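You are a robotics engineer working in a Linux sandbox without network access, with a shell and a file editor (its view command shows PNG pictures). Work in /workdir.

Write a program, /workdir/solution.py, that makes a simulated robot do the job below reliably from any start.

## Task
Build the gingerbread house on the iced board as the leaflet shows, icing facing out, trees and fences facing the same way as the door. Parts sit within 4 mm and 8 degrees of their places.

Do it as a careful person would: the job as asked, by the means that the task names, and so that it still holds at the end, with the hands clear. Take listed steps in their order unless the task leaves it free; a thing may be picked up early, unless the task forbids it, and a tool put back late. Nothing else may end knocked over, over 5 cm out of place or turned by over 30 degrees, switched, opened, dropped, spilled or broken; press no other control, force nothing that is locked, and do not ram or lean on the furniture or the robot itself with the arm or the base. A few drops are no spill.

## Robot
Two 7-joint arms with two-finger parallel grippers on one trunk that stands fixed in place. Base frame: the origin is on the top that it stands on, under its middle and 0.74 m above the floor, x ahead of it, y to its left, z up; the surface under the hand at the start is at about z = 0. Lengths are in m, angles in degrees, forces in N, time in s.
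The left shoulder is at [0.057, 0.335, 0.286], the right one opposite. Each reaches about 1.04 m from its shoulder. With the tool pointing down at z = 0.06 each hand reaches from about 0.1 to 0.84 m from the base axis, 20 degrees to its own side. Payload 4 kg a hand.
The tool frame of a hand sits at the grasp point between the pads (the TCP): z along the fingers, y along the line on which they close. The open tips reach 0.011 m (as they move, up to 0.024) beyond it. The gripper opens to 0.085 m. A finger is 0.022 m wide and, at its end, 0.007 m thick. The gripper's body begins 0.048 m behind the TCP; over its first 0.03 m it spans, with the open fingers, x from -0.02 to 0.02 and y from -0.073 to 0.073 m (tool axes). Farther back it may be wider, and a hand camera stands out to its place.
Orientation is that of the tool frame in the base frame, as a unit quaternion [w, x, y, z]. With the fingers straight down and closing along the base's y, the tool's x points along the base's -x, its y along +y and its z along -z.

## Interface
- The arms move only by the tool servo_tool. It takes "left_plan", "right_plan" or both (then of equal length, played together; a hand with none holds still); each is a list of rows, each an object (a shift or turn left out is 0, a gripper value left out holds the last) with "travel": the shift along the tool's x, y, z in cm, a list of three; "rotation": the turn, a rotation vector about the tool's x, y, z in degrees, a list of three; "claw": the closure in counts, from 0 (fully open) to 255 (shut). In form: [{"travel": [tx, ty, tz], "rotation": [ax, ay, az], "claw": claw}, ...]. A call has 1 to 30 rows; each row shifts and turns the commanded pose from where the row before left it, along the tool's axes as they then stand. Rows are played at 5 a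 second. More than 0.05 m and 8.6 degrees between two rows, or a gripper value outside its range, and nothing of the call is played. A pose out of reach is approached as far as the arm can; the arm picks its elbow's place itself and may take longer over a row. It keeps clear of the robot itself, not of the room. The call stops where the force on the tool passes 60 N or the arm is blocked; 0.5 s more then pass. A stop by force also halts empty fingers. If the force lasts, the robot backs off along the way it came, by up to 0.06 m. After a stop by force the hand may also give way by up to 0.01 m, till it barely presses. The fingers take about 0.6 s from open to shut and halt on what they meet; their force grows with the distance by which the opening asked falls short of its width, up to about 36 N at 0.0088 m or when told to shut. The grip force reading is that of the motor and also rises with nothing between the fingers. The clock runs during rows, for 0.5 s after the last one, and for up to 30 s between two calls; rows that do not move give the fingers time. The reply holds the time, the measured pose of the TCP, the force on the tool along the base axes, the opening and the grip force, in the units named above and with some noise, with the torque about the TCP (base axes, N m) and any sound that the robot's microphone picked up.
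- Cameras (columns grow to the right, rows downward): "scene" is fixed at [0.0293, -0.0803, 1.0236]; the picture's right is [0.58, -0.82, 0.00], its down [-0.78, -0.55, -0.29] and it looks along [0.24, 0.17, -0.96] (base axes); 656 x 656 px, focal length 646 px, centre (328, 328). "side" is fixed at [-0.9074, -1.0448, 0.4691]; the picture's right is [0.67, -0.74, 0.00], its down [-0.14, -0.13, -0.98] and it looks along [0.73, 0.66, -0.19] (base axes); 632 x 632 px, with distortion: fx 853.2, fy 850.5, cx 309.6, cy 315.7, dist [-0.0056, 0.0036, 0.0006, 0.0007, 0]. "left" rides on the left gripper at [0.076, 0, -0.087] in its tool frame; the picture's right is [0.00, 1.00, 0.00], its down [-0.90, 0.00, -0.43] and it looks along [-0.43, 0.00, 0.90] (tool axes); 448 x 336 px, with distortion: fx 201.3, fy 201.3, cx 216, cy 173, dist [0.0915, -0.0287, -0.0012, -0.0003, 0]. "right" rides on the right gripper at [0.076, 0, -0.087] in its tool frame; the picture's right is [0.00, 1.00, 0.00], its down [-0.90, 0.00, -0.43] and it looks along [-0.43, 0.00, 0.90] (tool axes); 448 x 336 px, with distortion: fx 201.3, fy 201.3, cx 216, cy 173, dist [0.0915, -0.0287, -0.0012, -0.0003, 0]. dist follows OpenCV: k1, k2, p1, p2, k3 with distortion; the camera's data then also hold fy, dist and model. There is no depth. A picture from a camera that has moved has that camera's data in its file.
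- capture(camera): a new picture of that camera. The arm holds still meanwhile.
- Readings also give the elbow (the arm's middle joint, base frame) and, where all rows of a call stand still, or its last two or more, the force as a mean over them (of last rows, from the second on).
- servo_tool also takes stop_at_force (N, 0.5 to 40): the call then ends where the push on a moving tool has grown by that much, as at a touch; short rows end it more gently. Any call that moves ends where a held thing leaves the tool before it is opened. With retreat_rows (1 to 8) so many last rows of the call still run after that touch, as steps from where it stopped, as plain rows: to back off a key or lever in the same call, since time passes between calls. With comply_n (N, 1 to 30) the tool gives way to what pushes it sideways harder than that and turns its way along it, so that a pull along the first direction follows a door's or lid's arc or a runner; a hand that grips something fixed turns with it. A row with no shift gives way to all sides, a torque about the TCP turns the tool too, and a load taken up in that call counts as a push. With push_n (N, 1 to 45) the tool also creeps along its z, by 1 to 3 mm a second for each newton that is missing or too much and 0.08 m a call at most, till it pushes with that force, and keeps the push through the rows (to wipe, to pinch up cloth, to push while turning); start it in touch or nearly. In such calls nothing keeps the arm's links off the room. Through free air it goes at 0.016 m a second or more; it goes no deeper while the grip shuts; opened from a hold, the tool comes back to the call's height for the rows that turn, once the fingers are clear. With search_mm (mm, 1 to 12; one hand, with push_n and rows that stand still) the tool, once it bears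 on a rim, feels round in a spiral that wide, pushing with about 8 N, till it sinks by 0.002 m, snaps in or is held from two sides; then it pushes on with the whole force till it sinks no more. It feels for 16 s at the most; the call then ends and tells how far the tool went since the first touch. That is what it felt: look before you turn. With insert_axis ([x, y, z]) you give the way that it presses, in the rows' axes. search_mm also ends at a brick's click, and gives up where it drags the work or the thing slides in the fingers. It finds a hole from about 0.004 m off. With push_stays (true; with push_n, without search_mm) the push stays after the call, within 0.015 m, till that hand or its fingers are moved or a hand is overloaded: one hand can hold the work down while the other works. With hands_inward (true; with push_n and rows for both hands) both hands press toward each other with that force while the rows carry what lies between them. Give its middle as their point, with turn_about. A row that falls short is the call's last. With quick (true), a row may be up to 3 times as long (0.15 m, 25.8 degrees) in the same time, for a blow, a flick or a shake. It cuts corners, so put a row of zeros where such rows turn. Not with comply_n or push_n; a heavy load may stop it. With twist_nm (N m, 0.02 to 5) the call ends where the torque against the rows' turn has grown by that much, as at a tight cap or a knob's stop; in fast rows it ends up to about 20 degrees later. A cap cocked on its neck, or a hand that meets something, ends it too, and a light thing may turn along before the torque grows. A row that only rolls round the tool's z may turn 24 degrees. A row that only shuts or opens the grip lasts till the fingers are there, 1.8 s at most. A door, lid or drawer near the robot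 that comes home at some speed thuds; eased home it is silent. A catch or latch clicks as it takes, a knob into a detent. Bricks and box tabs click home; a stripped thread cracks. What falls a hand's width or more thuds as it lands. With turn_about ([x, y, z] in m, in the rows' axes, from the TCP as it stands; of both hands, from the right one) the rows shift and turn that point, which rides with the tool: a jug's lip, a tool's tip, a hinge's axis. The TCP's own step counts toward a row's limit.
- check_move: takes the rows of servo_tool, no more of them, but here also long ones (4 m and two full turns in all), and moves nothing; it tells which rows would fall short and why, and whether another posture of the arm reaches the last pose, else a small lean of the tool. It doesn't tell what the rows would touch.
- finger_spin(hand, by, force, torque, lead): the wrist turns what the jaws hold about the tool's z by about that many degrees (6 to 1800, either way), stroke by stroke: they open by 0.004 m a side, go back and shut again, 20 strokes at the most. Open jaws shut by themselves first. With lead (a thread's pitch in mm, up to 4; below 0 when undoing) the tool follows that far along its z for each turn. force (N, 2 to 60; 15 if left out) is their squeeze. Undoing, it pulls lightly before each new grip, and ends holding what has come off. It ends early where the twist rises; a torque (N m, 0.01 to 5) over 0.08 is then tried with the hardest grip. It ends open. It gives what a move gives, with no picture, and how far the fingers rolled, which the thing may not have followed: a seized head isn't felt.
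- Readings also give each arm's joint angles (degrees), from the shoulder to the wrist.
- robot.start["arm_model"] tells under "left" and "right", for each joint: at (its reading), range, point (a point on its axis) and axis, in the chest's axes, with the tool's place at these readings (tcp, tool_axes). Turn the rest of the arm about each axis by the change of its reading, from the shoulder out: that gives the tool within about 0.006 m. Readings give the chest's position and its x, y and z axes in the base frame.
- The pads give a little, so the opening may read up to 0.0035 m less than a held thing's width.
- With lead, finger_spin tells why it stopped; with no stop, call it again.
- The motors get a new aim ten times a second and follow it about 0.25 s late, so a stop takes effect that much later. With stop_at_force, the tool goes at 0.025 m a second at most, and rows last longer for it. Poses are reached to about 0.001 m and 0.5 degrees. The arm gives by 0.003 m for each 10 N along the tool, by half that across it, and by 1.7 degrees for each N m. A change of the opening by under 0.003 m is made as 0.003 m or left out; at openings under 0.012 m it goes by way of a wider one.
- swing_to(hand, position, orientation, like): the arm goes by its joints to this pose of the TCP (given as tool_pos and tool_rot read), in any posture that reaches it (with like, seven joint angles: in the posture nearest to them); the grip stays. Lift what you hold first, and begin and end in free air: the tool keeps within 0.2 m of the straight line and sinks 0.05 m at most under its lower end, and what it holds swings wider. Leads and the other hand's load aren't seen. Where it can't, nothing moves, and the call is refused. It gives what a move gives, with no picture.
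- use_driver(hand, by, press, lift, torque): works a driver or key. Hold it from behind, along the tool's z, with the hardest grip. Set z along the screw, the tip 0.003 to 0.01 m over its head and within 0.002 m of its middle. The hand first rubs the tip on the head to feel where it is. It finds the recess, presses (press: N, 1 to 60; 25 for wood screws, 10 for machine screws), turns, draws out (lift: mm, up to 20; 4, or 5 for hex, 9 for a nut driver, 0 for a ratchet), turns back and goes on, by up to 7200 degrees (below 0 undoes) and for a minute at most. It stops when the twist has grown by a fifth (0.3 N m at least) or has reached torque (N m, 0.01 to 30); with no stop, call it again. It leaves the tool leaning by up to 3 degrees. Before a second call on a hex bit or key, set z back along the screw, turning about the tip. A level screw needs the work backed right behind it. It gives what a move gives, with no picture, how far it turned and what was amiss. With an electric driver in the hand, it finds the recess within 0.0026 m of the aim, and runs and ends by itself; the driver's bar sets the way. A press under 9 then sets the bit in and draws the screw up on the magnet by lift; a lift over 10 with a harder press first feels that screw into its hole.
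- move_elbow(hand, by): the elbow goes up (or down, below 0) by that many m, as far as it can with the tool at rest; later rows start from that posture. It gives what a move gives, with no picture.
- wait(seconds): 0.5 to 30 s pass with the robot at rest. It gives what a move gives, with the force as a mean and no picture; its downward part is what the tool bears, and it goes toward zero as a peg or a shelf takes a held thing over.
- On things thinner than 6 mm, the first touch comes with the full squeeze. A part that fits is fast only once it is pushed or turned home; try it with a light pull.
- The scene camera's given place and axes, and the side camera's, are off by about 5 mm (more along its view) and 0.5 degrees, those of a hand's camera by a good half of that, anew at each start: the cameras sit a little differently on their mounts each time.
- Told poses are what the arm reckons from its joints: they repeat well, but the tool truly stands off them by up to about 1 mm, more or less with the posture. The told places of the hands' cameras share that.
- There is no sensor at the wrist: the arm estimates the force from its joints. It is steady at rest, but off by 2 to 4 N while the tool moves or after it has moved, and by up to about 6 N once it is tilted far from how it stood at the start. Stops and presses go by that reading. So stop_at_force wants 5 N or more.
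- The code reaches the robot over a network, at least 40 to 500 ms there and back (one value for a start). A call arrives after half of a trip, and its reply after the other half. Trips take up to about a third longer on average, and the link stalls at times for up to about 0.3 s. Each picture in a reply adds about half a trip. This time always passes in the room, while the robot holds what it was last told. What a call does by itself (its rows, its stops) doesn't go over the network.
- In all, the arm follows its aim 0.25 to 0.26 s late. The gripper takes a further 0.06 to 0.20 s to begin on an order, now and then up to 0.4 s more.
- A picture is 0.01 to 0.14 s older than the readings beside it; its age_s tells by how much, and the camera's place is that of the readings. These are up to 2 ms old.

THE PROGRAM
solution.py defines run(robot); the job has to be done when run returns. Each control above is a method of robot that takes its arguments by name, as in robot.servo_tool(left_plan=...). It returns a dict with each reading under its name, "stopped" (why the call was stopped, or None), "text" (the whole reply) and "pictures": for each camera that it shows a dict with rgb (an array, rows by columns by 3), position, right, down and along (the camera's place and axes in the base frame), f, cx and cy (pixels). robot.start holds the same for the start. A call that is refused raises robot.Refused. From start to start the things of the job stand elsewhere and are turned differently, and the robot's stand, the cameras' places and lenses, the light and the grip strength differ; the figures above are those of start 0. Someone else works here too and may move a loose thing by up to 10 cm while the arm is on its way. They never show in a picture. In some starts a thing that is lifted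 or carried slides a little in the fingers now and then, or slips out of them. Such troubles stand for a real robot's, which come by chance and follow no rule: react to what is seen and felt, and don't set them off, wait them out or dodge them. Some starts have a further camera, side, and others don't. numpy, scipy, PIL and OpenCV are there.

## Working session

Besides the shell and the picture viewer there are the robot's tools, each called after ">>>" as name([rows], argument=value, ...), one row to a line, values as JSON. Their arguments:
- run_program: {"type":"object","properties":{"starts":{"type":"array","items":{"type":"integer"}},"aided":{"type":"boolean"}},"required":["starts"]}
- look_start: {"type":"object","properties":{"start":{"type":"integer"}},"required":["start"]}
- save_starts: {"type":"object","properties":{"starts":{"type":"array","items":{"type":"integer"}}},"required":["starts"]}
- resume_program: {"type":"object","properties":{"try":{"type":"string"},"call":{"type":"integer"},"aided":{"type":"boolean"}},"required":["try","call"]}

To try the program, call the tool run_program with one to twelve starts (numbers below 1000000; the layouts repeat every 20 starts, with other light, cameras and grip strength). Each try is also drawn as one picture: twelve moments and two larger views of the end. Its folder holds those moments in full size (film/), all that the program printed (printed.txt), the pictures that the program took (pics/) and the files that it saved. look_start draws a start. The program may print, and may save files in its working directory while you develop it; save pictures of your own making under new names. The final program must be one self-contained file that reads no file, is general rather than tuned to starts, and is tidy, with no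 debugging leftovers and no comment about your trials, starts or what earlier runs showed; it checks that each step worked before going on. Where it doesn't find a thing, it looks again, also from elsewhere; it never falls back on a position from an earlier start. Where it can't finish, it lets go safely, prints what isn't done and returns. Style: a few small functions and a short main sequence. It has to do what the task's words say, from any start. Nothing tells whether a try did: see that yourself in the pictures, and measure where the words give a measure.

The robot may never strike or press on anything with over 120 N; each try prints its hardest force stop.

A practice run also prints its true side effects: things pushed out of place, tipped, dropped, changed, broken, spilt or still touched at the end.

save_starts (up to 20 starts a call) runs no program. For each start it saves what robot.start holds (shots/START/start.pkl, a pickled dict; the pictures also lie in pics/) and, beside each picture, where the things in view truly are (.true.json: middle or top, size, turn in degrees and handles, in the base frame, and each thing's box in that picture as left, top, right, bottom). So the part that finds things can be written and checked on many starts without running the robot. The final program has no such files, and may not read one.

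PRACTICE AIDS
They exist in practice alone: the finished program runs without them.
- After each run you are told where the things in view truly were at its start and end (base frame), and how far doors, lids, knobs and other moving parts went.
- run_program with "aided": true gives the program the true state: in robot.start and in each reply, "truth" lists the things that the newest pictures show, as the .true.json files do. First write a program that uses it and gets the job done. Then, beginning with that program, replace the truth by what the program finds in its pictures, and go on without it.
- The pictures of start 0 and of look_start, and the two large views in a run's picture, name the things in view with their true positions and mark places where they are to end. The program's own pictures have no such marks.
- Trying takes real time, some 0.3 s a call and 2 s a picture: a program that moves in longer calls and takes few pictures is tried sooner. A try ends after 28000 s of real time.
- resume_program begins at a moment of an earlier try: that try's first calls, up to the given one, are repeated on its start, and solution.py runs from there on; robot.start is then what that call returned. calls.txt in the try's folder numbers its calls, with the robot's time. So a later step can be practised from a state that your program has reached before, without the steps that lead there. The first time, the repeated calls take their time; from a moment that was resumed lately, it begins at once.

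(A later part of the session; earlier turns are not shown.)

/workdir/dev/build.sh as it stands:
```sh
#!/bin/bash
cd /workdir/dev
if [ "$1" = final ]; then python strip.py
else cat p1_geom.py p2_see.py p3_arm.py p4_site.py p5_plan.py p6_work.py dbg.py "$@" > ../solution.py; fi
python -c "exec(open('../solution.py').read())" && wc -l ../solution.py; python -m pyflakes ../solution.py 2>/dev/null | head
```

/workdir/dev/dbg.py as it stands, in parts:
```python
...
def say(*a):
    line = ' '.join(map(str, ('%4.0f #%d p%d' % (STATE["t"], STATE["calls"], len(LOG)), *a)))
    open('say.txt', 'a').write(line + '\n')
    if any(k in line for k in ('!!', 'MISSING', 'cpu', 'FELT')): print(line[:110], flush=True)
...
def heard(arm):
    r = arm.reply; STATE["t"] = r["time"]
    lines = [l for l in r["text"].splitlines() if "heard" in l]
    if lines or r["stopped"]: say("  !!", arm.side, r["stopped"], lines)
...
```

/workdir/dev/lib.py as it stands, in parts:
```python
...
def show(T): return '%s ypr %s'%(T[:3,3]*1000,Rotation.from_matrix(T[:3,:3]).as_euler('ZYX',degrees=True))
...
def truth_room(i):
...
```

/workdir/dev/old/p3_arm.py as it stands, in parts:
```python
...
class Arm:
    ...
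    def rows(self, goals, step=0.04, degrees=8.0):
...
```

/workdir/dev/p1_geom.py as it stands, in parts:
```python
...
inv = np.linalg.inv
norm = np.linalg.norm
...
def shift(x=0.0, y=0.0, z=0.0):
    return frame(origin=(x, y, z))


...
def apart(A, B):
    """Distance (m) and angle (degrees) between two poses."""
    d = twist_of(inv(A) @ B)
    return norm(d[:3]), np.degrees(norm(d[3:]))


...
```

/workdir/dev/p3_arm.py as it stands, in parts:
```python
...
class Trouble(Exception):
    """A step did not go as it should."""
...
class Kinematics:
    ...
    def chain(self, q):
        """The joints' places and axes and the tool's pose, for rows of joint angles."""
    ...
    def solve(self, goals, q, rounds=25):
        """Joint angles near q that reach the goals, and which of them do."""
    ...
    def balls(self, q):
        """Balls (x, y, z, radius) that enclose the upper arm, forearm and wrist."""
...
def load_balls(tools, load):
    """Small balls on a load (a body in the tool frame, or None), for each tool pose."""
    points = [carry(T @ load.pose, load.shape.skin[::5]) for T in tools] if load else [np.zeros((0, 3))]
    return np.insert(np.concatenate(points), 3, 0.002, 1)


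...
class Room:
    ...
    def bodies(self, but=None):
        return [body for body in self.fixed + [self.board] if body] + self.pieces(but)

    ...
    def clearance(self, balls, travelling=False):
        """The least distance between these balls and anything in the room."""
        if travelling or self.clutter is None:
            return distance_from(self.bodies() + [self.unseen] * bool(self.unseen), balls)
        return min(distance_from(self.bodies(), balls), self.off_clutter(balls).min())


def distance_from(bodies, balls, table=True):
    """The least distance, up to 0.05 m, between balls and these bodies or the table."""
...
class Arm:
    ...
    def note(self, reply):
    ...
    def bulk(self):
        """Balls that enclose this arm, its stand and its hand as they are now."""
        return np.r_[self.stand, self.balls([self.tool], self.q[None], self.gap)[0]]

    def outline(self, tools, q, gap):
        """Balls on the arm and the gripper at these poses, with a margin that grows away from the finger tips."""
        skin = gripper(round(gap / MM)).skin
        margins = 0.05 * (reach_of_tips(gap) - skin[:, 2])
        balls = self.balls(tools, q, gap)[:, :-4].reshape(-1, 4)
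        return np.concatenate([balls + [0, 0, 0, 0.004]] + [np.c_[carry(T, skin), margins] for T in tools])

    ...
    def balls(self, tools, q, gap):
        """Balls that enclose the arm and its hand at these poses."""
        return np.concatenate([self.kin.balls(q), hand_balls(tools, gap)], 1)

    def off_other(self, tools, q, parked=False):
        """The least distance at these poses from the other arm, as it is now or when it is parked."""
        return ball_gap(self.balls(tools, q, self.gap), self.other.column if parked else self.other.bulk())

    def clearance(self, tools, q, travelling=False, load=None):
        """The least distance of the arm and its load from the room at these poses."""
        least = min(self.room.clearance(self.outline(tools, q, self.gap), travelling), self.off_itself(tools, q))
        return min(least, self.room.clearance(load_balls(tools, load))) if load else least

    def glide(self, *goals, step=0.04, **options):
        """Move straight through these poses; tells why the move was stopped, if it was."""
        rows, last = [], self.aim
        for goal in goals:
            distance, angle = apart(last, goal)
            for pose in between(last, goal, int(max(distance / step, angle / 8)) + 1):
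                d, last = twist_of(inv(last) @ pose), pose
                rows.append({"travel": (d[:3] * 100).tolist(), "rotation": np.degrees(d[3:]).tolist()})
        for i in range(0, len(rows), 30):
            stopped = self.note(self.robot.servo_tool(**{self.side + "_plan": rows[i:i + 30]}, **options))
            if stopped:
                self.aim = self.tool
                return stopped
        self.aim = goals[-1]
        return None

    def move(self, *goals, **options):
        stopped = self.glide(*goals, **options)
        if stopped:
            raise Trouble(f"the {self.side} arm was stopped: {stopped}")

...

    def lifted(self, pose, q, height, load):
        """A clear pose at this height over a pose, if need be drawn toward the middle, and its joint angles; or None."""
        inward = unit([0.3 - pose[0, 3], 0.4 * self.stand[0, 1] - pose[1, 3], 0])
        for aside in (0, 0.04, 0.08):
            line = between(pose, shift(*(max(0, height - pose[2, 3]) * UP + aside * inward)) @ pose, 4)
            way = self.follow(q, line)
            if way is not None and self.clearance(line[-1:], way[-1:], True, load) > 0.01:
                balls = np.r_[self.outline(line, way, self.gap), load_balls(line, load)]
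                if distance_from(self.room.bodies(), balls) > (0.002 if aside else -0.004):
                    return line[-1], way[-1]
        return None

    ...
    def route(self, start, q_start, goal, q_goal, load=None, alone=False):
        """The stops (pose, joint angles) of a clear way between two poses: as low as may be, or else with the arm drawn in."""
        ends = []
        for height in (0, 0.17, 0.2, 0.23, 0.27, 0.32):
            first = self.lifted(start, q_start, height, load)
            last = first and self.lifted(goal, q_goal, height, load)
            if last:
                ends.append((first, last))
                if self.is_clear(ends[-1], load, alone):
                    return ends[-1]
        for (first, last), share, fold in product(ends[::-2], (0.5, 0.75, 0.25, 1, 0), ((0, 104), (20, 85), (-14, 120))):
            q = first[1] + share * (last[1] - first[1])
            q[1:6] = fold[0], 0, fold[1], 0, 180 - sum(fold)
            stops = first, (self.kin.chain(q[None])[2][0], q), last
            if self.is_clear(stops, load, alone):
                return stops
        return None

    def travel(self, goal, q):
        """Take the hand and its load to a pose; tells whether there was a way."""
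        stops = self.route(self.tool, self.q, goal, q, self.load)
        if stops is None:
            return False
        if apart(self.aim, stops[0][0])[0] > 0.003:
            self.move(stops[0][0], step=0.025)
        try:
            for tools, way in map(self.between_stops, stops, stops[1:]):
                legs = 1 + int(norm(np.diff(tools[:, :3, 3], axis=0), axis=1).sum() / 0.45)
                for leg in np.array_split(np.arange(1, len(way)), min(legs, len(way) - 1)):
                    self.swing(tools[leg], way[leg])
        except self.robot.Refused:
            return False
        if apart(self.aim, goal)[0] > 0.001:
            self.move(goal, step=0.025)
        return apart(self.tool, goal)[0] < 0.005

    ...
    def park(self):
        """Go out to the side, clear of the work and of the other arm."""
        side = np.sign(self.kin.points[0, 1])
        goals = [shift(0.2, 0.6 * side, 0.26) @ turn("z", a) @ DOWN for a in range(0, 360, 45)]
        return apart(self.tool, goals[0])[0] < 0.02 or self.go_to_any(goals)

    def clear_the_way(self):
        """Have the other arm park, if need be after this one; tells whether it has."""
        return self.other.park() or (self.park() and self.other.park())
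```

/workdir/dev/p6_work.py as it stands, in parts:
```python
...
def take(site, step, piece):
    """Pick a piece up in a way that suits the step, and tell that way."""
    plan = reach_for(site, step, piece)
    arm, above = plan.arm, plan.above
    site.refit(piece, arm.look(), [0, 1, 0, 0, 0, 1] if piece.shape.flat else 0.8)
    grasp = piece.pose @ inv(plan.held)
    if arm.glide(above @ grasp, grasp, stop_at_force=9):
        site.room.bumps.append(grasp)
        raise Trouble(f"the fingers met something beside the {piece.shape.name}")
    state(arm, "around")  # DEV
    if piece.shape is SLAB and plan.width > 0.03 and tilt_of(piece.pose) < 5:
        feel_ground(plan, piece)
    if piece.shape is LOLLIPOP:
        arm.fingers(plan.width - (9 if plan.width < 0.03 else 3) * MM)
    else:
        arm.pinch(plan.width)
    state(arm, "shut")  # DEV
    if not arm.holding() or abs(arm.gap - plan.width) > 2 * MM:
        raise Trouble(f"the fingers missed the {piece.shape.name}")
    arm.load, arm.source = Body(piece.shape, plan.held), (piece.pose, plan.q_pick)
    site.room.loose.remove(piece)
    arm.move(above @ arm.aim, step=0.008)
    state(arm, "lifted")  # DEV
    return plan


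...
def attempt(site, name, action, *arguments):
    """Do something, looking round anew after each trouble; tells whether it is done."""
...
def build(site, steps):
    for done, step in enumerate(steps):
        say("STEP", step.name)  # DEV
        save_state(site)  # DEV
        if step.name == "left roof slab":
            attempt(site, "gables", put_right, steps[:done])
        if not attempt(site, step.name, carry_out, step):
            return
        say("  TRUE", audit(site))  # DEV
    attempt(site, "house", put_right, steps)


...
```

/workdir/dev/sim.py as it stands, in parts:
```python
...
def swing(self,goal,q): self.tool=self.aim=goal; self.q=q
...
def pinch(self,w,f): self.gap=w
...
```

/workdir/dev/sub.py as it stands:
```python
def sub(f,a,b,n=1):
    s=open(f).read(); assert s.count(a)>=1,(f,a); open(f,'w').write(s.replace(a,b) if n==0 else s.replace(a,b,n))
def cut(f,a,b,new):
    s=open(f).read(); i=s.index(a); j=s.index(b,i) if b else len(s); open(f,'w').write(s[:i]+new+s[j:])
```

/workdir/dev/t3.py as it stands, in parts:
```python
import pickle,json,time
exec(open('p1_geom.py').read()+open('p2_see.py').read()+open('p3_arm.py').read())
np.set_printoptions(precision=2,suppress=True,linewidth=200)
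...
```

```bash
cd /workdir/dev; sed -n 40,70p lib.py; cat sim.py | head -90; cat > t80.py <<'E'
from lib import *
room,arms=truth_room(6)[:2]
L,R=arms
def setq(a,q,gap):
    a.q=np.array(q,float); a.tool=a.aim=a.kin.chain(a.q[None])[2][0]; a.gap=gap
setq(L,[27.8,45.1,-50.4,78.7,56.9,81.4,151.5],.085); setq(R,[70.1,53.7,14.3,59.9,22.3,92.8,-55.5],.072)
print(show(L.tool),show(R.tool))
for dz in np.arange(-0.07,0.15,0.01):
    T=shift(z=dz)@R.tool; q=R.kin.solve(T[None],[R.q])[0]
    A=R.balls([T],q,R.gap)[0]; B=L.bulk()
    d=norm(A[:,None,:3]-B[None,:,:3],axis=2)-A[:,None,3]-B[None,:,3]
    print('%.2f %.3f'%(dz,R.off_other([T],q)),np.unravel_index(d.argmin(),d.shape))
E
python t80.py
```

```text
            b=Body(PARTS[t['name']],truth_pose(t)); b.door=t['name']=='door gable'; room.loose.append(b)
        else:
            sz=np.array(t['size'])+[.012,.012,.012]; g=np.stack(np.meshgrid(*[np.arange(-a/2,a/2,d) for a,d in zip(sz,(.006,.006,.012))]),-1).reshape(-1,3)
            pts.append(carry(shift(*t['centre'])@turn('z',t['yaw']),g))
    if not room.unseen:
        leaf=shift(room.board.pose[0,3]+.14,room.board.pose[1,3]); room.fixed+=[Body(LEAFLET,leaf),Body(WINDOW_WALL,leaf)]; room.unseen=Body(UNSEEN,leaf)
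    room.clutter=cKDTree(np.concatenate(pts))
    return room,arms
exec(open('/workdir/dev/p4_site.py').read())
def say(*a): print(*a)
def unbody(b): return Body(gripper(b[0]) if isinstance(b[0],int) else globals()[b[0]],b[1])
def load(run):
    D=pickle.load(open(glob.glob(f'/workdir/runs/{run}/log.pkl')[0],'rb')); cams={}
    for k,(m,w) in D['cams'].items(): cams[k]=Camera(spread(3,.4)); cams[k].mount,cams[k].white=m,w
    S=[]
    for d in D['shots']:
        P=d['told']; s=Shot(dict(right=P[:3,0],down=P[:3,1],along=P[:3,2],position=P[:3,3],rgb=cv2.imdecode(d['png'],1),f=d['focal'][0],fy=d['focal'][1],cx=d['centre'][0],cy=d['centre'][1],dist=d['dist']),cams[d['tag']],[unbody(b) for b in d['hands']],d['balls'])
        s.room=[unbody(b) for b in d['room']]; s.tag=d['tag']; S.append(s)
    for f in D['fits']:
        for k,n in zip(f['shots'],f['nudges']): S[k].nudge=n
        f['part']=globals()[f['part']]; f['pieces']=[unbody(b) for b in f['pieces']]; f['S']=[S[k] for k in f['shots']]
    return D,S
def fitpics(f,sc=4,crop=300,mask=True):
    return [draw(s,[(f['part'],f['pose']),(BOARD,f['board'])],sc,crop,s.hiding(f['part'],f['pose'],f['pieces']) if mask else None) for s in f['S']]
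def log_room(run,p):
    D,S=load(run); i=int(run.split('start')[1]); room=Room(); rb=Fake(i%20); arms=[Arm(rb,s,room) for s in ('left','right')]; arms[0].other,arms[1].other=arms[::-1]
    room.fixed=[unbody(b) for b in D['fixed']]; room.post=room.fixed[0]; room.unseen=Body(UNSEEN,room.fixed[1].pose); room.board=Body(BOARD,D['board']); room.clutter=cKDTree(D['clutter'])
    for b in S[p-1].room: (room.built if abs(carry(inv(room.board.pose),b.middle)[:2]).max()<.1 else room.loose).append(b)
    return room,arms,D,S
def state_room(run,n):
    d=pickle.load(open(f'/workdir/runs/{run}/state{n}.pkl','rb'))
"""Kinematic rehearsal: real planning code, teleporting arms, true room."""
exec(open('/workdir/dev/lib.py').read())
exec(open('/workdir/dev/p6_work.py').read())
import os
V=os.environ.get('V'); NOTES=[]
def say(*a):
    if V: print(*a)
    s=' '.join(map(str,a)); NOTES.append(s)
def state(*a): pass
def error(*a): return ''
class Refused(Exception): pass
Fake.Refused=Refused
def glide(self,*goals,step=0.04,**o):
    last=self.aim
    for g in goals:
        way=self.follow(self.q,between(last,g,int(max(apart(last,g)[0]/.03,apart(last,g)[1]/8))+1))
        if way is None: say('OUT-OF-REACH',self.side); break
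        self.q=way[-1]; last=g
    self.tool=self.aim=goals[-1]
def swing(self,goal,q): self.tool=self.aim=goal; self.q=q
def fingers(self,gap): self.gap=gap
def pinch(self,w,f): self.gap=w
Arm.glide,Arm.swing,Arm.fingers,Arm.pinch=glide,swing,fingers,pinch
Arm.holding=lambda s:True; Arm.look=lambda s:True
class SimSite(Site):
    def __init__(s,i):
        s.room,s.arms=truth_room(i); s.robot=s.arms[0].robot
        for a in s.arms: a.reply={a.side+'_wrist_force':0}
    def refit(s,*a): pass
    def regard(s,worker,piece,sigma): return piece.pose
    def shows_door(s,piece):
        for way in np.sign(piece.pose[0,1])*np.array([1,-1]):
            heading=np.degrees(np.arctan2(way*piece.pose[1,1],way*piece.pose[0,1]))
            s.close_view(piece.middle,0.24,heading,42,(15,-15,40,-40),(1,0.7))
            if way>0: return piece.door
        return piece.door
_take=take
def take(site,step,piece):
    if piece.shape is LOLLIPOP:
        Arm.fingers=lambda s,g: setattr(s,'gap',.022 if abs(g-13*MM)<1e-6 and abs(s.gap-.038)<1e-6 else (.068 if abs(g-65*MM)<1e-6 else (.006 if g<0 else g)))
    return _take(site,step,piece)
def rehearse(i,only=None):
    site=SimSite(i); room=site.room; out='%2d'%i; t0=time.time()
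    for a in site.arms: a.move(frame(a.tool[:3,:3],(min(a.tool[0,3],.36),a.tool[1,3],.29)))
    for a in site.arms: a.park()
    for k,step in enumerate(leaflet_steps()):
        NOTES.clear(); o=' %s:'%step.part.name[:2]; t=time.time()
        try:
            if only and k not in only: raise Trouble('-')
            carry_out(site,step)
            pl=[n.split() for n in NOTES if n.startswith('  plan')]; w=[n.split() for n in NOTES if 'watch doubt' in n][-1]
            o+='%s%s'%(pl[-1][1][0],pl[-1][3])+('x%d'%len(pl) if len(pl)>1 else '')+'/'+w[2][:3]+('!' if float(w[2])>1.6 else '')
        except Trouble as e:
            o+='-' if str(e)=='-' else '<<%s x%d>>'%(e,len([n for n in NOTES if n.startswith('  plan')]))
            if not any(a.load for a in site.arms):
                seat=(room.board.pose@step.seat)[:3,3]
                room.loose.remove(min([p for p in room.loose if p.shape is step.part and getattr(p,'door',False)==step.door],key=lambda p:norm(p.middle-seat)))
            for a in site.arms: a.load=None
            room.built.append(Body(step.part,room.board.pose@step.seat))
        if any('OUT-OF' in n for n in NOTES): o+='(reach)'
        if time.time()-t>20: o+='(%.0fs)'%(time.time()-t)
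        out+=o
    print(out,'%.0fs'%(time.time()-t0),flush=True)
    return site
if __name__=='__main__':
    for a in sys.argv[1:]:
        i,_,only=a.partition(':'); rehearse(int(i),only and [int(k) for k in only.split(',')])
[475.17 -36.62 209.47] ypr [122.89   1.22 156.83] [421.91  45.56 183.8 ] ypr [ 11.74 -11.48 139.16]
-0.07 0.023 (np.int64(14), np.int64(11))
-0.06 0.018 (np.int64(14), np.int64(11))
-0.05 0.014 (np.int64(14), np.int64(11))
-0.04 0.010 (np.int64(14), np.int64(11))
-0.03 0.004 (np.int64(14), np.int64(12))
-0.02 -0.002 (np.int64(14), np.int64(12))
-0.01 -0.008 (np.int64(14), np.int64(12))
0.00 -0.013 (np.int64(14), np.int64(12))
0.01 -0.017 (np.int64(14), np.int64(12))
0.02 -0.023 (np.int64(32), np.int64(29))
0.03 -0.031 (np.int64(32), np.int64(29))
0.04 -0.036 (np.int64(32), np.int64(29))
0.05 -0.039 (np.int64(32), np.int64(29))
0.06 -0.042 (np.int64(15), np.int64(12))
0.07 -0.050 (np.int64(15), np.int64(13))
0.08 -0.057 (np.int64(15), np.int64(13))
0.09 -0.065 (np.int64(15), np.int64(13))
0.10 -0.071 (np.int64(15), np.int64(13))
0.11 -0.077 (np.int64(15), np.int64(13))
0.12 -0.081 (np.int64(15), np.int64(13))
0.13 -0.083 (np.int64(15), np.int64(13))
0.14 -0.082 (np.int64(15), np.int64(13))
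```

```bash
cd /workdir/dev; python - <<'E'
from sub import *
sub('p3_arm.py','''        """Move straight through these poses; tells why the move was stopped, if it was."""''','''        """Move straight through these poses as far as the arm can; tells why the move was stopped, if it was."""''')
sub('p3_arm.py','''            stopped = self.note(self.robot.servo_tool(**{self.side + "_plan": rows[i:i + 30]}, **options))
            if stopped:
                self.aim = self.tool
                return stopped
        self.aim = goals[-1]
        return None
''','''            reply = self.robot.servo_tool(**{self.side + "_plan": rows[i:i + 30]}, **options)
            if self.note(reply) or f"{self.side} hand out of reach" in reply["text"]:
                self.aim = self.tool
                return reply["stopped"]
        self.aim = goals[-1] if self.is_at(goals[-1], 0.01) else self.tool
        if self.aim is self.tool: say("  !! ADRIFT", show(inv(goals[-1]) @ self.tool), reply["text"])  # DEV
        return None

    def is_at(self, pose, within=0.005):
        return apart(self.tool, pose)[0] < within
''')
sub('p3_arm.py','''    def lifted(self, pose, q, height, load):''','''    def lifted(self, pose, q, height, load, alone):''')
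sub('p3_arm.py','''        for aside in (0, 0.04, 0.08):
''','''        least = min(0, self.off_other([pose], q[None], alone)) - 0.004
        for aside in (0, 0.04, 0.08):
''')
sub('p3_arm.py','''            if way is not None and self.clearance(line[-1:], way[-1:], True, load) > 0.01:
                balls = np.r_[self.outline(line, way, self.gap), load_balls(line, load)]
                if distance_from(self.room.bodies(), balls) > (0.002 if aside else -0.004):
                    return line[-1], way[-1]
''','''            if way is None or self.off_other(line, way, alone) < least or self.clearance(line[-1:], way[-1:], True, load) < 0.01:
                continue
            balls = np.r_[self.outline(line, way, self.gap), load_balls(line, load)]
            if distance_from(self.room.bodies(), balls) > (0.002 if aside else -0.004):
                return line[-1], way[-1]
''')
sub('p3_arm.py','''self.lifted(start, q_start, height, load)''','''self.lifted(start, q_start, height, load, alone)''')
sub('p3_arm.py','''self.lifted(goal, q_goal, height, load)''','''self.lifted(goal, q_goal, height, load, alone)''')
sub('p3_arm.py','''            self.move(stops[0][0], step=0.025)
        try:''','''            self.move(stops[0][0], step=0.025)
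        if not self.is_at(stops[0][0], 0.008):
            return False
        try:''')
sub('p3_arm.py','''        return apart(self.tool, goal)[0] < 0.005''','''        return self.is_at(goal)''')
sub('p3_arm.py','''return apart(self.tool, goals[0])[0] < 0.02 or''','''return self.is_at(goals[0], 0.02) or''')
sub('p6_work.py','''    if arm.glide(above @ grasp, grasp, stop_at_force=9):
        site.room.bumps.append(grasp)
        raise Trouble(f"the fingers met something beside the {piece.shape.name}")''','''    if arm.glide(above @ grasp, grasp, stop_at_force=9) or not arm.is_at(grasp):
        site.room.bumps.append(grasp)
        raise Trouble(f"the fingers do not get round the {piece.shape.name}")''')
sub('p6_work.py','''        if step.name == "left roof slab":
            attempt(site, "gables", put_right, steps[:done])
''','''        if step.name in ("left roof slab", "chimney"):
            attempt(site, "house", put_right, steps[:done])
''')
sub('dbg.py','''if "heard" in l]''','''if "heard" in l or "out of reach" in l]''')
E
grep -n "def swing" -A18 p3_arm.py; cd ..; grep -n "STEP lollipop" -A150 runs/076_start132/say.txt | grep -v "board \[\|poised" | cut -c1-170 | sed -n 18,110p
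```

```text
309:    def swing(self, tools, way):
310-        """Go by the joints to the last of these poses, in shorter swings if the whole one is refused."""
311-        x, y, z, w = Rotation.from_matrix(tools[-1][:3, :3]).as_quat()
312-        try:
313-            stopped = self.note(self.robot.swing_to(hand=self.side, position=tools[-1][:3, 3].tolist(),
314-                                                    orientation=[w, x, y, z], like=way[-1].tolist()))
315-        except self.robot.Refused:
316-            say("REFUSED", len(way), self.q, way[-1].round())  # DEV
317-            if len(way) < 2:
318-                raise
319-            half = len(way) // 2
320-            self.swing(tools[:half], way[:half])
321-            return self.swing(tools[half:], way[half:])
322-        self.aim = self.tool if stopped else tools[-1]
323-        if stopped:
324-            raise Trouble(f"the {self.side} arm was stopped: {stopped}")
325-
326-    def look(self):
327-        data = self.robot.capture(camera=self.side)["pictures"][self.side]
365-1253 #575 p142   found fence [ 214.2 -176.6    6.1] ypr [79.8  0.  -0. ] 0.82 
366-1253 #575 p142   found lollipop [ 341.  -201.8    5.3] ypr [ 0.  82.1  0.4] 1.00 
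367-1288 #578 p143   refit lollipop [-0.   0.7  0.3] ypr [-0.  -0.   0.5] 66/66 
368-1288 #578 p143   PLACED lollipop [ 156.88 -287.6   -50.56]
369-1288 #578 p143   plan right cost 5.2 tilt 22 [48.3 -0.  43.7] ypr [-180.  -60. -180.] [ -8.  49. -37.  99.  20.  63. 142.] [97. 57. -2. 87. 48. 84. 30.]
370-1301 #583 p144   refit lollipop [ 0.1 -0.   0.3] ypr [-0.  -0.   0.3] 66/66 
371-1304 #584 p144     [around] [ 0.2 -0.1  0.4] ypr [-0.2  0.   0.1] F=[-0.9, -2.4, 1.6] gap=37.9 grip=0.0
372-1307 #585 p144     [shut] [ 0.2 -0.2  0.1] ypr [-0.2  0.  -0. ] F=[-0.7, -2.3, 1.6] gap=21.6 grip=39.7
373-1309 #586 p144     [lifted] [-0.1 -0.3  0.3] ypr [-0.2  0.  -0. ] F=[-1.3, -1.3, -0.6] gap=21.6 grip=40.2
374-1321 #589 p144     [entry] [ 0.1  0.2 -0.1] ypr [-0.  -0.1 -0.1] F=[1.8, -2.4, 2.1] gap=21.6 grip=40.1
375-1331 #592 p144   watch [ 0.08 -0.15  0.09] [56. 35. -1. 95.  9. 72. 24.]
377-1331 #594 p146   regard lollipop [ 1.8 -0.2  0.6] ypr [ 0.  -1.  -0.2] 90/93 
378-1331 #594 p146     at [ 2.5 -0.1 40.6] ypr [ 0.2 -1.1 -0.2] F [1.8, -2.4, 2.1] grip 40.1
380-1334 #597 p148   regard lollipop [ 1.  -0.4  0.4] ypr [-0.  -0.6 -0.5] 90/96 
381-1334 #597 p148     at [ 1.  -0.  18.1] ypr [ 0.3 -0.7 -0.3] F [0.5, -1.6, 2.0] grip 40.2
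382-1343 #602 p148 DROPPED
383-1343 #602 p148 TROUBLE dropped by the test
385-1461 #653 p163   found fence [ 214.  -176.9    6.2] ypr [80.  0. -0.] 0.91 
386-1461 #653 p163   found fence [231.2 -79.5   6.2] ypr [-100.5   -0.     0. ] 0.88 
387-1461 #653 p163   found lollipop [239.   84.7  18.7] ypr [-0.2 -3.1 -4. ] 0.57 
388-1478 #656 p164   refit lollipop [-0.  -0.9 -0.1] ypr [-0.   0.2 -0.1] 25/29 
389-1478 #656 p164   PLACED lollipop [-4.63  2.85 11.66]
390-1478 #656 p164   plan right cost 3.8 tilt 19 [15.7 -0.  67.4] ypr [-180.  -16. -180.] [ 88.  32.  11. 103.  19.  47.  88.] [ 84.  32.  10. 105.  16.  43.  82.]
391-1530 #663 p165   refit lollipop [1.2 3.4 0. ] ypr [0.  0.  0.3] 19/30 
392-1534 #664 p165     [around] [0.1 0.3 0.1] ypr [-0.  -0.   0.3] F=[0.1, -1.6, 2.2] gap=38.4 grip=0.0
393-1536 #665 p165     [shut] [0.2 0.3 0.2] ypr [-0.  -0.   0.3] F=[0.3, -1.5, 2.3] gap=21.6 grip=39.5
394-1538 #666 p165     [lifted] [-0.  -0.7  0.2] ypr [-0.  -0.   0.3] F=[-0.3, -2.2, -0.2] gap=21.6 grip=40.2
395-1542 #669 p165     [entry] [0.3 0.2 0.9] ypr [-0.2 -0.  -0. ] F=[-0.8, -2.3, 2.1] gap=21.6 grip=39.9
396-1549 #670 p165   watch [0.05 0.26 0.1 ] [-10.  22.   3. 123. -20.  81. -28.]
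398-1549 #672 p167   regard lollipop [ 1.9  1.6 -0.7] ypr [ 0.  -1.   1.4] 54/67 
399-1549 #672 p167     at [ 2.4  1.4 38.3] ypr [ 0.3 -1.   1.4] F [-0.8, -2.3, 2.1] grip 39.9
401-1552 #675 p169   regard lollipop [-0.   0.7 -0.5] ypr [-0.   1.6  0.5] 66/72 
402-1552 #675 p169     at [-0.2  0.4 17.1] ypr [-0.3  1.7  0.7] F [0.2, -1.6, 2.4] grip 40.0
404-1559 #680 p169     [in] [-0.6 -0.1 -1.5] ypr [-0.2 -0.1 -0.4] F=[0.5, -2.4, 6.1] gap=21.6 grip=40.4
406-1559 #682 p171   regard lollipop [-0.1  0.1 -0.3] ypr [-0.   0.4  0.1] 34/36 
407-1559 #682 p171     at [0.7 0.  9.9] ypr [0.3 0.3 0.4] F [0.5, -2.4, 6.1] grip 40.4
408-1562 #683 p171   !! right stopped in row 3 (right hand): the force on the tool changed by as much as was asked; the commanded pose now lies on the row's line, as far 
409-1562 #683 p171     [seated] [ 0. -0.  0.] ypr [-0.  0.  0.] F=[0.4, -1.8, 1.9] gap=21.6 grip=39.8
411-1562 #685 p173   regard lollipop [-0.1 -0.1 -0.3] ypr [-0.   0.2 -0. ] 33/33 
412-1562 #685 p173     at [0.5 0.2 9.5] ypr [0.2 0.6 0.4] F [0.4, -1.8, 1.9] grip 39.8
413-1565 #686 p173   !! right stopped in row 3 (right hand): the force on the tool changed by as much as was asked; the commanded pose now lies on the row's line, as far 
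414-1565 #686 p173     [seated] [ 0. -0.  0.] ypr [-0.  0.  0.] F=[0.5, -1.7, 2.5] gap=21.6 grip=39.4
416-1565 #688 p175   regard lollipop [-0.  0.  0.] ypr [ 0.   0.3 -0. ] 33/33 
417-1565 #688 p175     at [0.5 0.2 9.5] ypr [0.3 0.9 0.4] F [0.5, -1.7, 2.5] grip 39.4
418-1565 #688 p175   MISSED
420-1568 #691 p177   regard lollipop [-0.6 -0.1 -0.2] ypr [-0.1  1.1 -0.3] 62/73 
421-1568 #691 p177     at [-0.3 -1.3 17.4] ypr [-0.4  1.  -0.6] F [0.0, -1.9, 2.4] grip 39.8
423-1575 #696 p177     [in] [-0.2 -0.6 -1.5] ypr [0.4 0.1 0.1] F=[-0.1, -1.2, 3.3] gap=21.6 grip=39.8
425-1575 #698 p179   regard lollipop [ 0.6 -0.1  0.1] ypr [-0.1 -0.4 -0.1] 57/62 
426-1575 #698 p179     at [-0.3  0.2  9.4] ypr [-0.4 -0.3 -0. ] F [-0.1, -1.2, 3.3] grip 39.8
427-1578 #699 p179   !! right stopped in row 3 (right hand): the force on the tool changed by as much as was asked; the commanded pose now lies on the row's line, as far 
428-1578 #699 p179     [seated] [0. 0. 0.] ypr [-0.  0. -0.] F=[0.8, -2.4, 1.1] gap=21.6 grip=39.8
430-1578 #701 p181   regard lollipop [-0.   0.2  0.1] ypr [-0.1 -0.   0.2] 58/62 
431-1578 #701 p181     at [-0.3  0.1  9.5] ypr [-0.5 -0.3 -0. ] F [0.8, -2.4, 1.1] grip 39.8
432-1580 #702 p181   !! right stopped in row 3 (right hand): the force on the tool changed by as much as was asked; the commanded pose now lies on the row's line, as far 
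433-1580 #702 p181     [seated] [-0.  0. -0.] ypr [ 0.  0. -0.] F=[0.4, -2.4, 0.4] gap=21.6 grip=39.3
435-1580 #704 p183   regard lollipop [ 0.1 -0.1  0. ] ypr [-0.1 -0.  -0.1] 58/62 
436-1580 #704 p183     at [-0.4  0.4  9.6] ypr [-0.6 -0.3  0. ] F [0.4, -2.4, 0.4] grip 39.3
437-1580 #704 p183   MISSED
439-1583 #707 p185   regard lollipop [-0.3 -0.  -0.3] ypr [-0.   1.  -0.1] 65/74 
440-1583 #707 p185     at [-0.4 -0.3 17.5] ypr [ 0.   1.1 -0.3] F [0.1, -1.6, 0.6] grip 39.6
442-1591 #712 p185     [in] [-0.4  0.3 -1.3] ypr [ 0.  -0.3  0.2] F=[1.1, -2.2, 4.0] gap=21.6 grip=40.3
444-1591 #714 p187   regard lollipop [0.4 0.  0.1] ypr [-0.1 -0.9  0.2] 58/62 
445-1591 #714 p187     at [ 1.  -0.2  9.4] ypr [-0.1 -1.2  0. ] F [1.1, -2.2, 4.0] grip 40.3
446-1594 #715 p187   !! right stopped in row 3 (right hand): the force on the tool changed by as much as was asked; the commanded pose now lies on the row's line, as far 
447-1594 #715 p187     [seated] [-0. -0. -0.] ypr [0. 0. 0.] F=[1.6, -2.7, 2.7] gap=21.6 grip=40.0
449-1594 #717 p189   regard lollipop [0.4 0.2 0.2] ypr [-0.1 -0.7  0. ] 57/61 
450-1594 #717 p189     at [ 1.2 -0.3  9.6] ypr [-0.2 -1.8 -0. ] F [1.6, -2.7, 2.7] grip 40.0
451-1596 #718 p189   !! right stopped in row 3 (right hand): the force on the tool changed by as much as was asked; the commanded pose now lies on the row's line, as far 
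452-1596 #718 p189     [seated] [-0.  0.  0.] ypr [0. 0. 0.] F=[1.3, -2.2, 3.2] gap=21.6 grip=39.9
454-1596 #720 p191   regard lollipop [ 0.1 -0.2 -0. ] ypr [-0.1 -0.3 -0.1] 57/62 
455-1596 #720 p191     at [ 1.3 -0.2  9.6] ypr [-0.3 -2.1 -0. ] F [1.3, -2.2, 3.2] grip 39.9
456-1596 #720 p191   MISSED
458-1599 #723 p193   regard lollipop [-0.6 -0.   0.1] ypr [-0.   0.9 -0. ] 63/73 
459-1599 #723 p193     at [-0.6 -0.4 18.3] ypr [0.3 0.9 0. ] F [0.0, -2.5, 1.3] grip 39.9
461-1606 #728 p193     [in] [ 0.  -0.8 -1.1] ypr [-0.1 -0.1 -0. ] F=[-0.5, -2.2, 3.1] gap=21.6 grip=40.3
463-1606 #730 p195   regard lollipop [ 0.2 -0.1 -0.3] ypr [-0.  -0.1  0. ] 32/32 
464-1606 #730 p195     at [1.  0.4 9.1] ypr [ 0.1 -0.1  0. ] F [-0.5, -2.2, 3.1] grip 40.3
465-1609 #731 p195   !! right stopped in row 3 (right hand): the force on the tool changed by as much as was asked; the commanded pose now lies on the row's line, as far 
466-1609 #731 p195     [seated] [ 0.  0. -0.] ypr [-0.  0.  0.] F=[-1.2, -2.2, 1.4] gap=21.6 grip=39.8
468-1609 #733 p197   regard lollipop [ 0.1  0.1 -0.3] ypr [-0.  -0.2  0.2] 33/33 
469-1609 #733 p197     at [0.9 0.3 8.8] ypr [ 0.1 -0.2  0. ] F [-1.2, -2.2, 1.4] grip 39.8
470-1612 #734 p197   !! right stopped in row 3 (right hand): the force on the tool changed by as much as was asked; the commanded pose now lies on the row's line, as far 
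471-1612 #734 p197     [seated] [0. 0. 0.] ypr [-0.  0.  0.] F=[-0.9, -1.8, 1.5] gap=21.6 grip=39.7
473-1612 #736 p199   regard lollipop [-0.1 -0.2  0. ] ypr [-0.   0.3 -0.2] 30/31 
474-1612 #736 p199     at [0.9 0.5 8.8] ypr [ 0.1  0.1 -0.2] F [-0.9, -1.8, 1.5] grip 39.7
475-1612 #736 p199   MISSED
477-1615 #739 p201   regard lollipop [-0.9  0.1  0. ] ypr [-0.   0.9 -0. ] 60/72 
478-1615 #739 p201     at [-0.6 -0.7 18. ] ypr [ 0.1  1.  -0.2] F [-0.5, -1.1, 2.1] grip 40.0
480-1622 #744 p201     [in] [-0.   0.2 -0.5] ypr [ 0.   0.2 -0.2] F=[0.3, -1.6, 3.6] gap=21.6 grip=40.4
482-1622 #746 p203   regard lollipop [0.1 0.1 0.4] ypr [-0.1  0.2  0.2] 59/66 
483-1622 #746 p203     at [-2.3  0.4  9.2] ypr [0.  0.4 0.4] F [0.3, -1.6, 3.6] grip 40.4
484-1624 #747 p203   !! right stopped in row 3 (right hand): the force on the tool changed by as much as was asked; the commanded pose now lies on the row's line, as far 
```

```bash
cd /workdir/dev; python - <<'E'
from sub import *
sub('sim.py','def swing(self,goal,q): self.tool=self.aim=goal; self.q=q','def swing(self,tools,way): self.tool=self.aim=tools[-1]; self.q=way[-1]')
sub('sim.py','def pinch(self,w,f)','def pinch(self,w)')
sub('sim.py',"        self.q=way[-1]; last=g\n","        if self.off_other([g],way[-1:])<-0.008: say('OUT-OF other',self.side); print('   meets other',self.side,'%.3f'%self.off_other([g],way[-1:]))\n        self.q=way[-1]; last=g\n")
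sub('sim.py',"; w=[n.split() for n in NOTES if 'watch doubt' in n][-1]","; w=[n.split() for n in NOTES if 'watch doubt' in n]")
sub('sim.py',"+'/'+w[2][:3]+('!' if float(w[2])>1.6 else '')","+('NOWATCH' if w else '')")
sub('sim.py',"    print(out,","    out+=' park %s'%[a.clear_the_way() for a in site.arms]\n    print(out,")
E
export OMP_NUM_THREADS=1 OPENBLAS_NUM_THREADS=1
(timeout 560 python sim.py 6 0 1 2 3 4 5 7 8 9 > o1.txt 2>&1 &) ; timeout 560 python sim.py 10 11 12 13 14 15 16 17 18 19 > o2.txt 2>&1; sleep 5; cat o1.txt o2.txt
```

```text
 6 ga:l0.2 ga:l0.9 wa:r0.6 wa:l1.2 ro:r2.5 ro:r6.8 ch:l0.5 tr:r2.3 tr:r2.8 lo:r5.9 fe:l2.4(23s) fe:l3.8(24s) park [True, True] 116s
 0 ga:l0.3 ga:l0.9 wa:r1.1 wa:l1.2 ro:r3.0 ro:r5.5 ch:r1.0 tr:r2.3 tr:l2.9 lo:r4.9 fe:l2.7(23s) fe:l3.6 park [True, True] 110s
 1 ga:l0.2 ga:l1.2 wa:r1.2 wa:l1.7 ro:r2.2 ro:r7.3 ch:r1.5 tr:l2.7 tr:l6.5 lo:l6.8x2(111s) fe:l4.3 fe:l8.7 park [True, True] 180s
10 ga:l0.2 ga:l0.9 wa:r0.6 wa:l1.2 ro:r3.7 ro:r5.0 ch:r0.8 tr:r2.3 tr:l2.6(22s) lo:r11.4(30s) fe:l2.5(25s) fe:l3.4(21s) park [True, True] 143s
11 ga:l0.3 ga:l0.9 wa:r0.8 wa:l1.2 ro:l3.6 ro:l5.5 ch:l1.7 tr:r2.5 tr:l2.6 lo:r5.1 fe:l2.8 fe:l3.8 park [True, True] 101s
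12 ga:l0.9 ga:l0.8 wa:r1.5 wa:l1.7 ro:l3.7 ro:l6.7 ch:l0.8 tr:r2.3 tr:l2.4 lo:r4.9x2(164s) fe:r3.2 fe:l4.0 park [True, True] 252s
```

```bash
cd /workdir/dev; export OMP_NUM_THREADS=1 OPENBLAS_NUM_THREADS=1
(nohup nice python sim.py 2 3 4 5 7 8 9 13 14 15 16 17 18 19 > o1.txt 2>&1 &) ; ./build.sh; sed -n 1,25p dbg.py; free -m
```

```text
2130 ../solution.py


import pickle, time
np.set_printoptions(precision=2, suppress=True, linewidth=220)
LOG, FITS, STATE = [], [], {"t": 0, "truth": [], "calls": 0}
STOP_AT_TROUBLE = False
def show(T): return '%s ypr %s' % ((T[:3, 3] * 1000).round(1), Rotation.from_matrix(T[:3, :3]).as_euler('ZYX', degrees=True).round(1))
Match.__repr__ = lambda m: "%s %d/%d" % (m.pose is not None and show(m.pose), m.met, m.due)
def say(*a):
    line = ' '.join(map(str, ('%4.0f #%d p%d' % (STATE["t"], STATE["calls"], len(LOG)), *a)))
    open('say.txt', 'a').write(line + '\n')
    if any(k in line for k in ('!!', 'MISSING', 'cpu', 'FELT')): print(line[:110], flush=True)
NAMES = {id(s): n for n, s in list(globals().items()) if isinstance(s, Shape)}
def body(b): return (NAMES.get(id(b.shape)) or [g for g in range(100) if gripper(g) is b.shape][0], b.pose.copy())
def keep(shot, tag):
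    shot.index = len(LOG)
    LOG.append(dict(tag=tag, told=shot.told, png=cv2.imencode('.png', shot.rgb.astype(np.uint8))[1], focal=shot.focal, centre=shot.centre, dist=shot.dist,
                    hands=[body(b) for b in shot.hands], balls=shot.balls, room=[body(b) for b in STATE["site"].room.pieces()] if "site" in STATE else []))
def note_fit(shots, part, guess, pose, room):
    FITS.append(dict(shots=[s.index for s in shots], nudges=[s.nudge for s in shots], part=NAMES[id(part)], guess=guess, pose=pose, board=room.board.pose.copy(), pieces=[body(b) for b in room.pieces()]))
def dump(site):
    cams = dict(scene=site.camera, left=site.arms[0].camera, right=site.arms[1].camera)
    pickle.dump(dict(shots=LOG, fits=FITS, cams={k: (c.mount, c.white) for k, c in cams.items()}, fixed=[body(b) for b in site.room.fixed], board=site.room.board and site.room.board.pose,
                     clutter=site.room.clutter and site.room.clutter.data.astype(np.float32)), open('log.pkl', 'wb'))
    say("cpu %.0f" % time.process_time())
               total        used        free      shared  buff/cache   available
Mem:            3984         494        3377          13         349        3490
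Swap:              0           0           0
```

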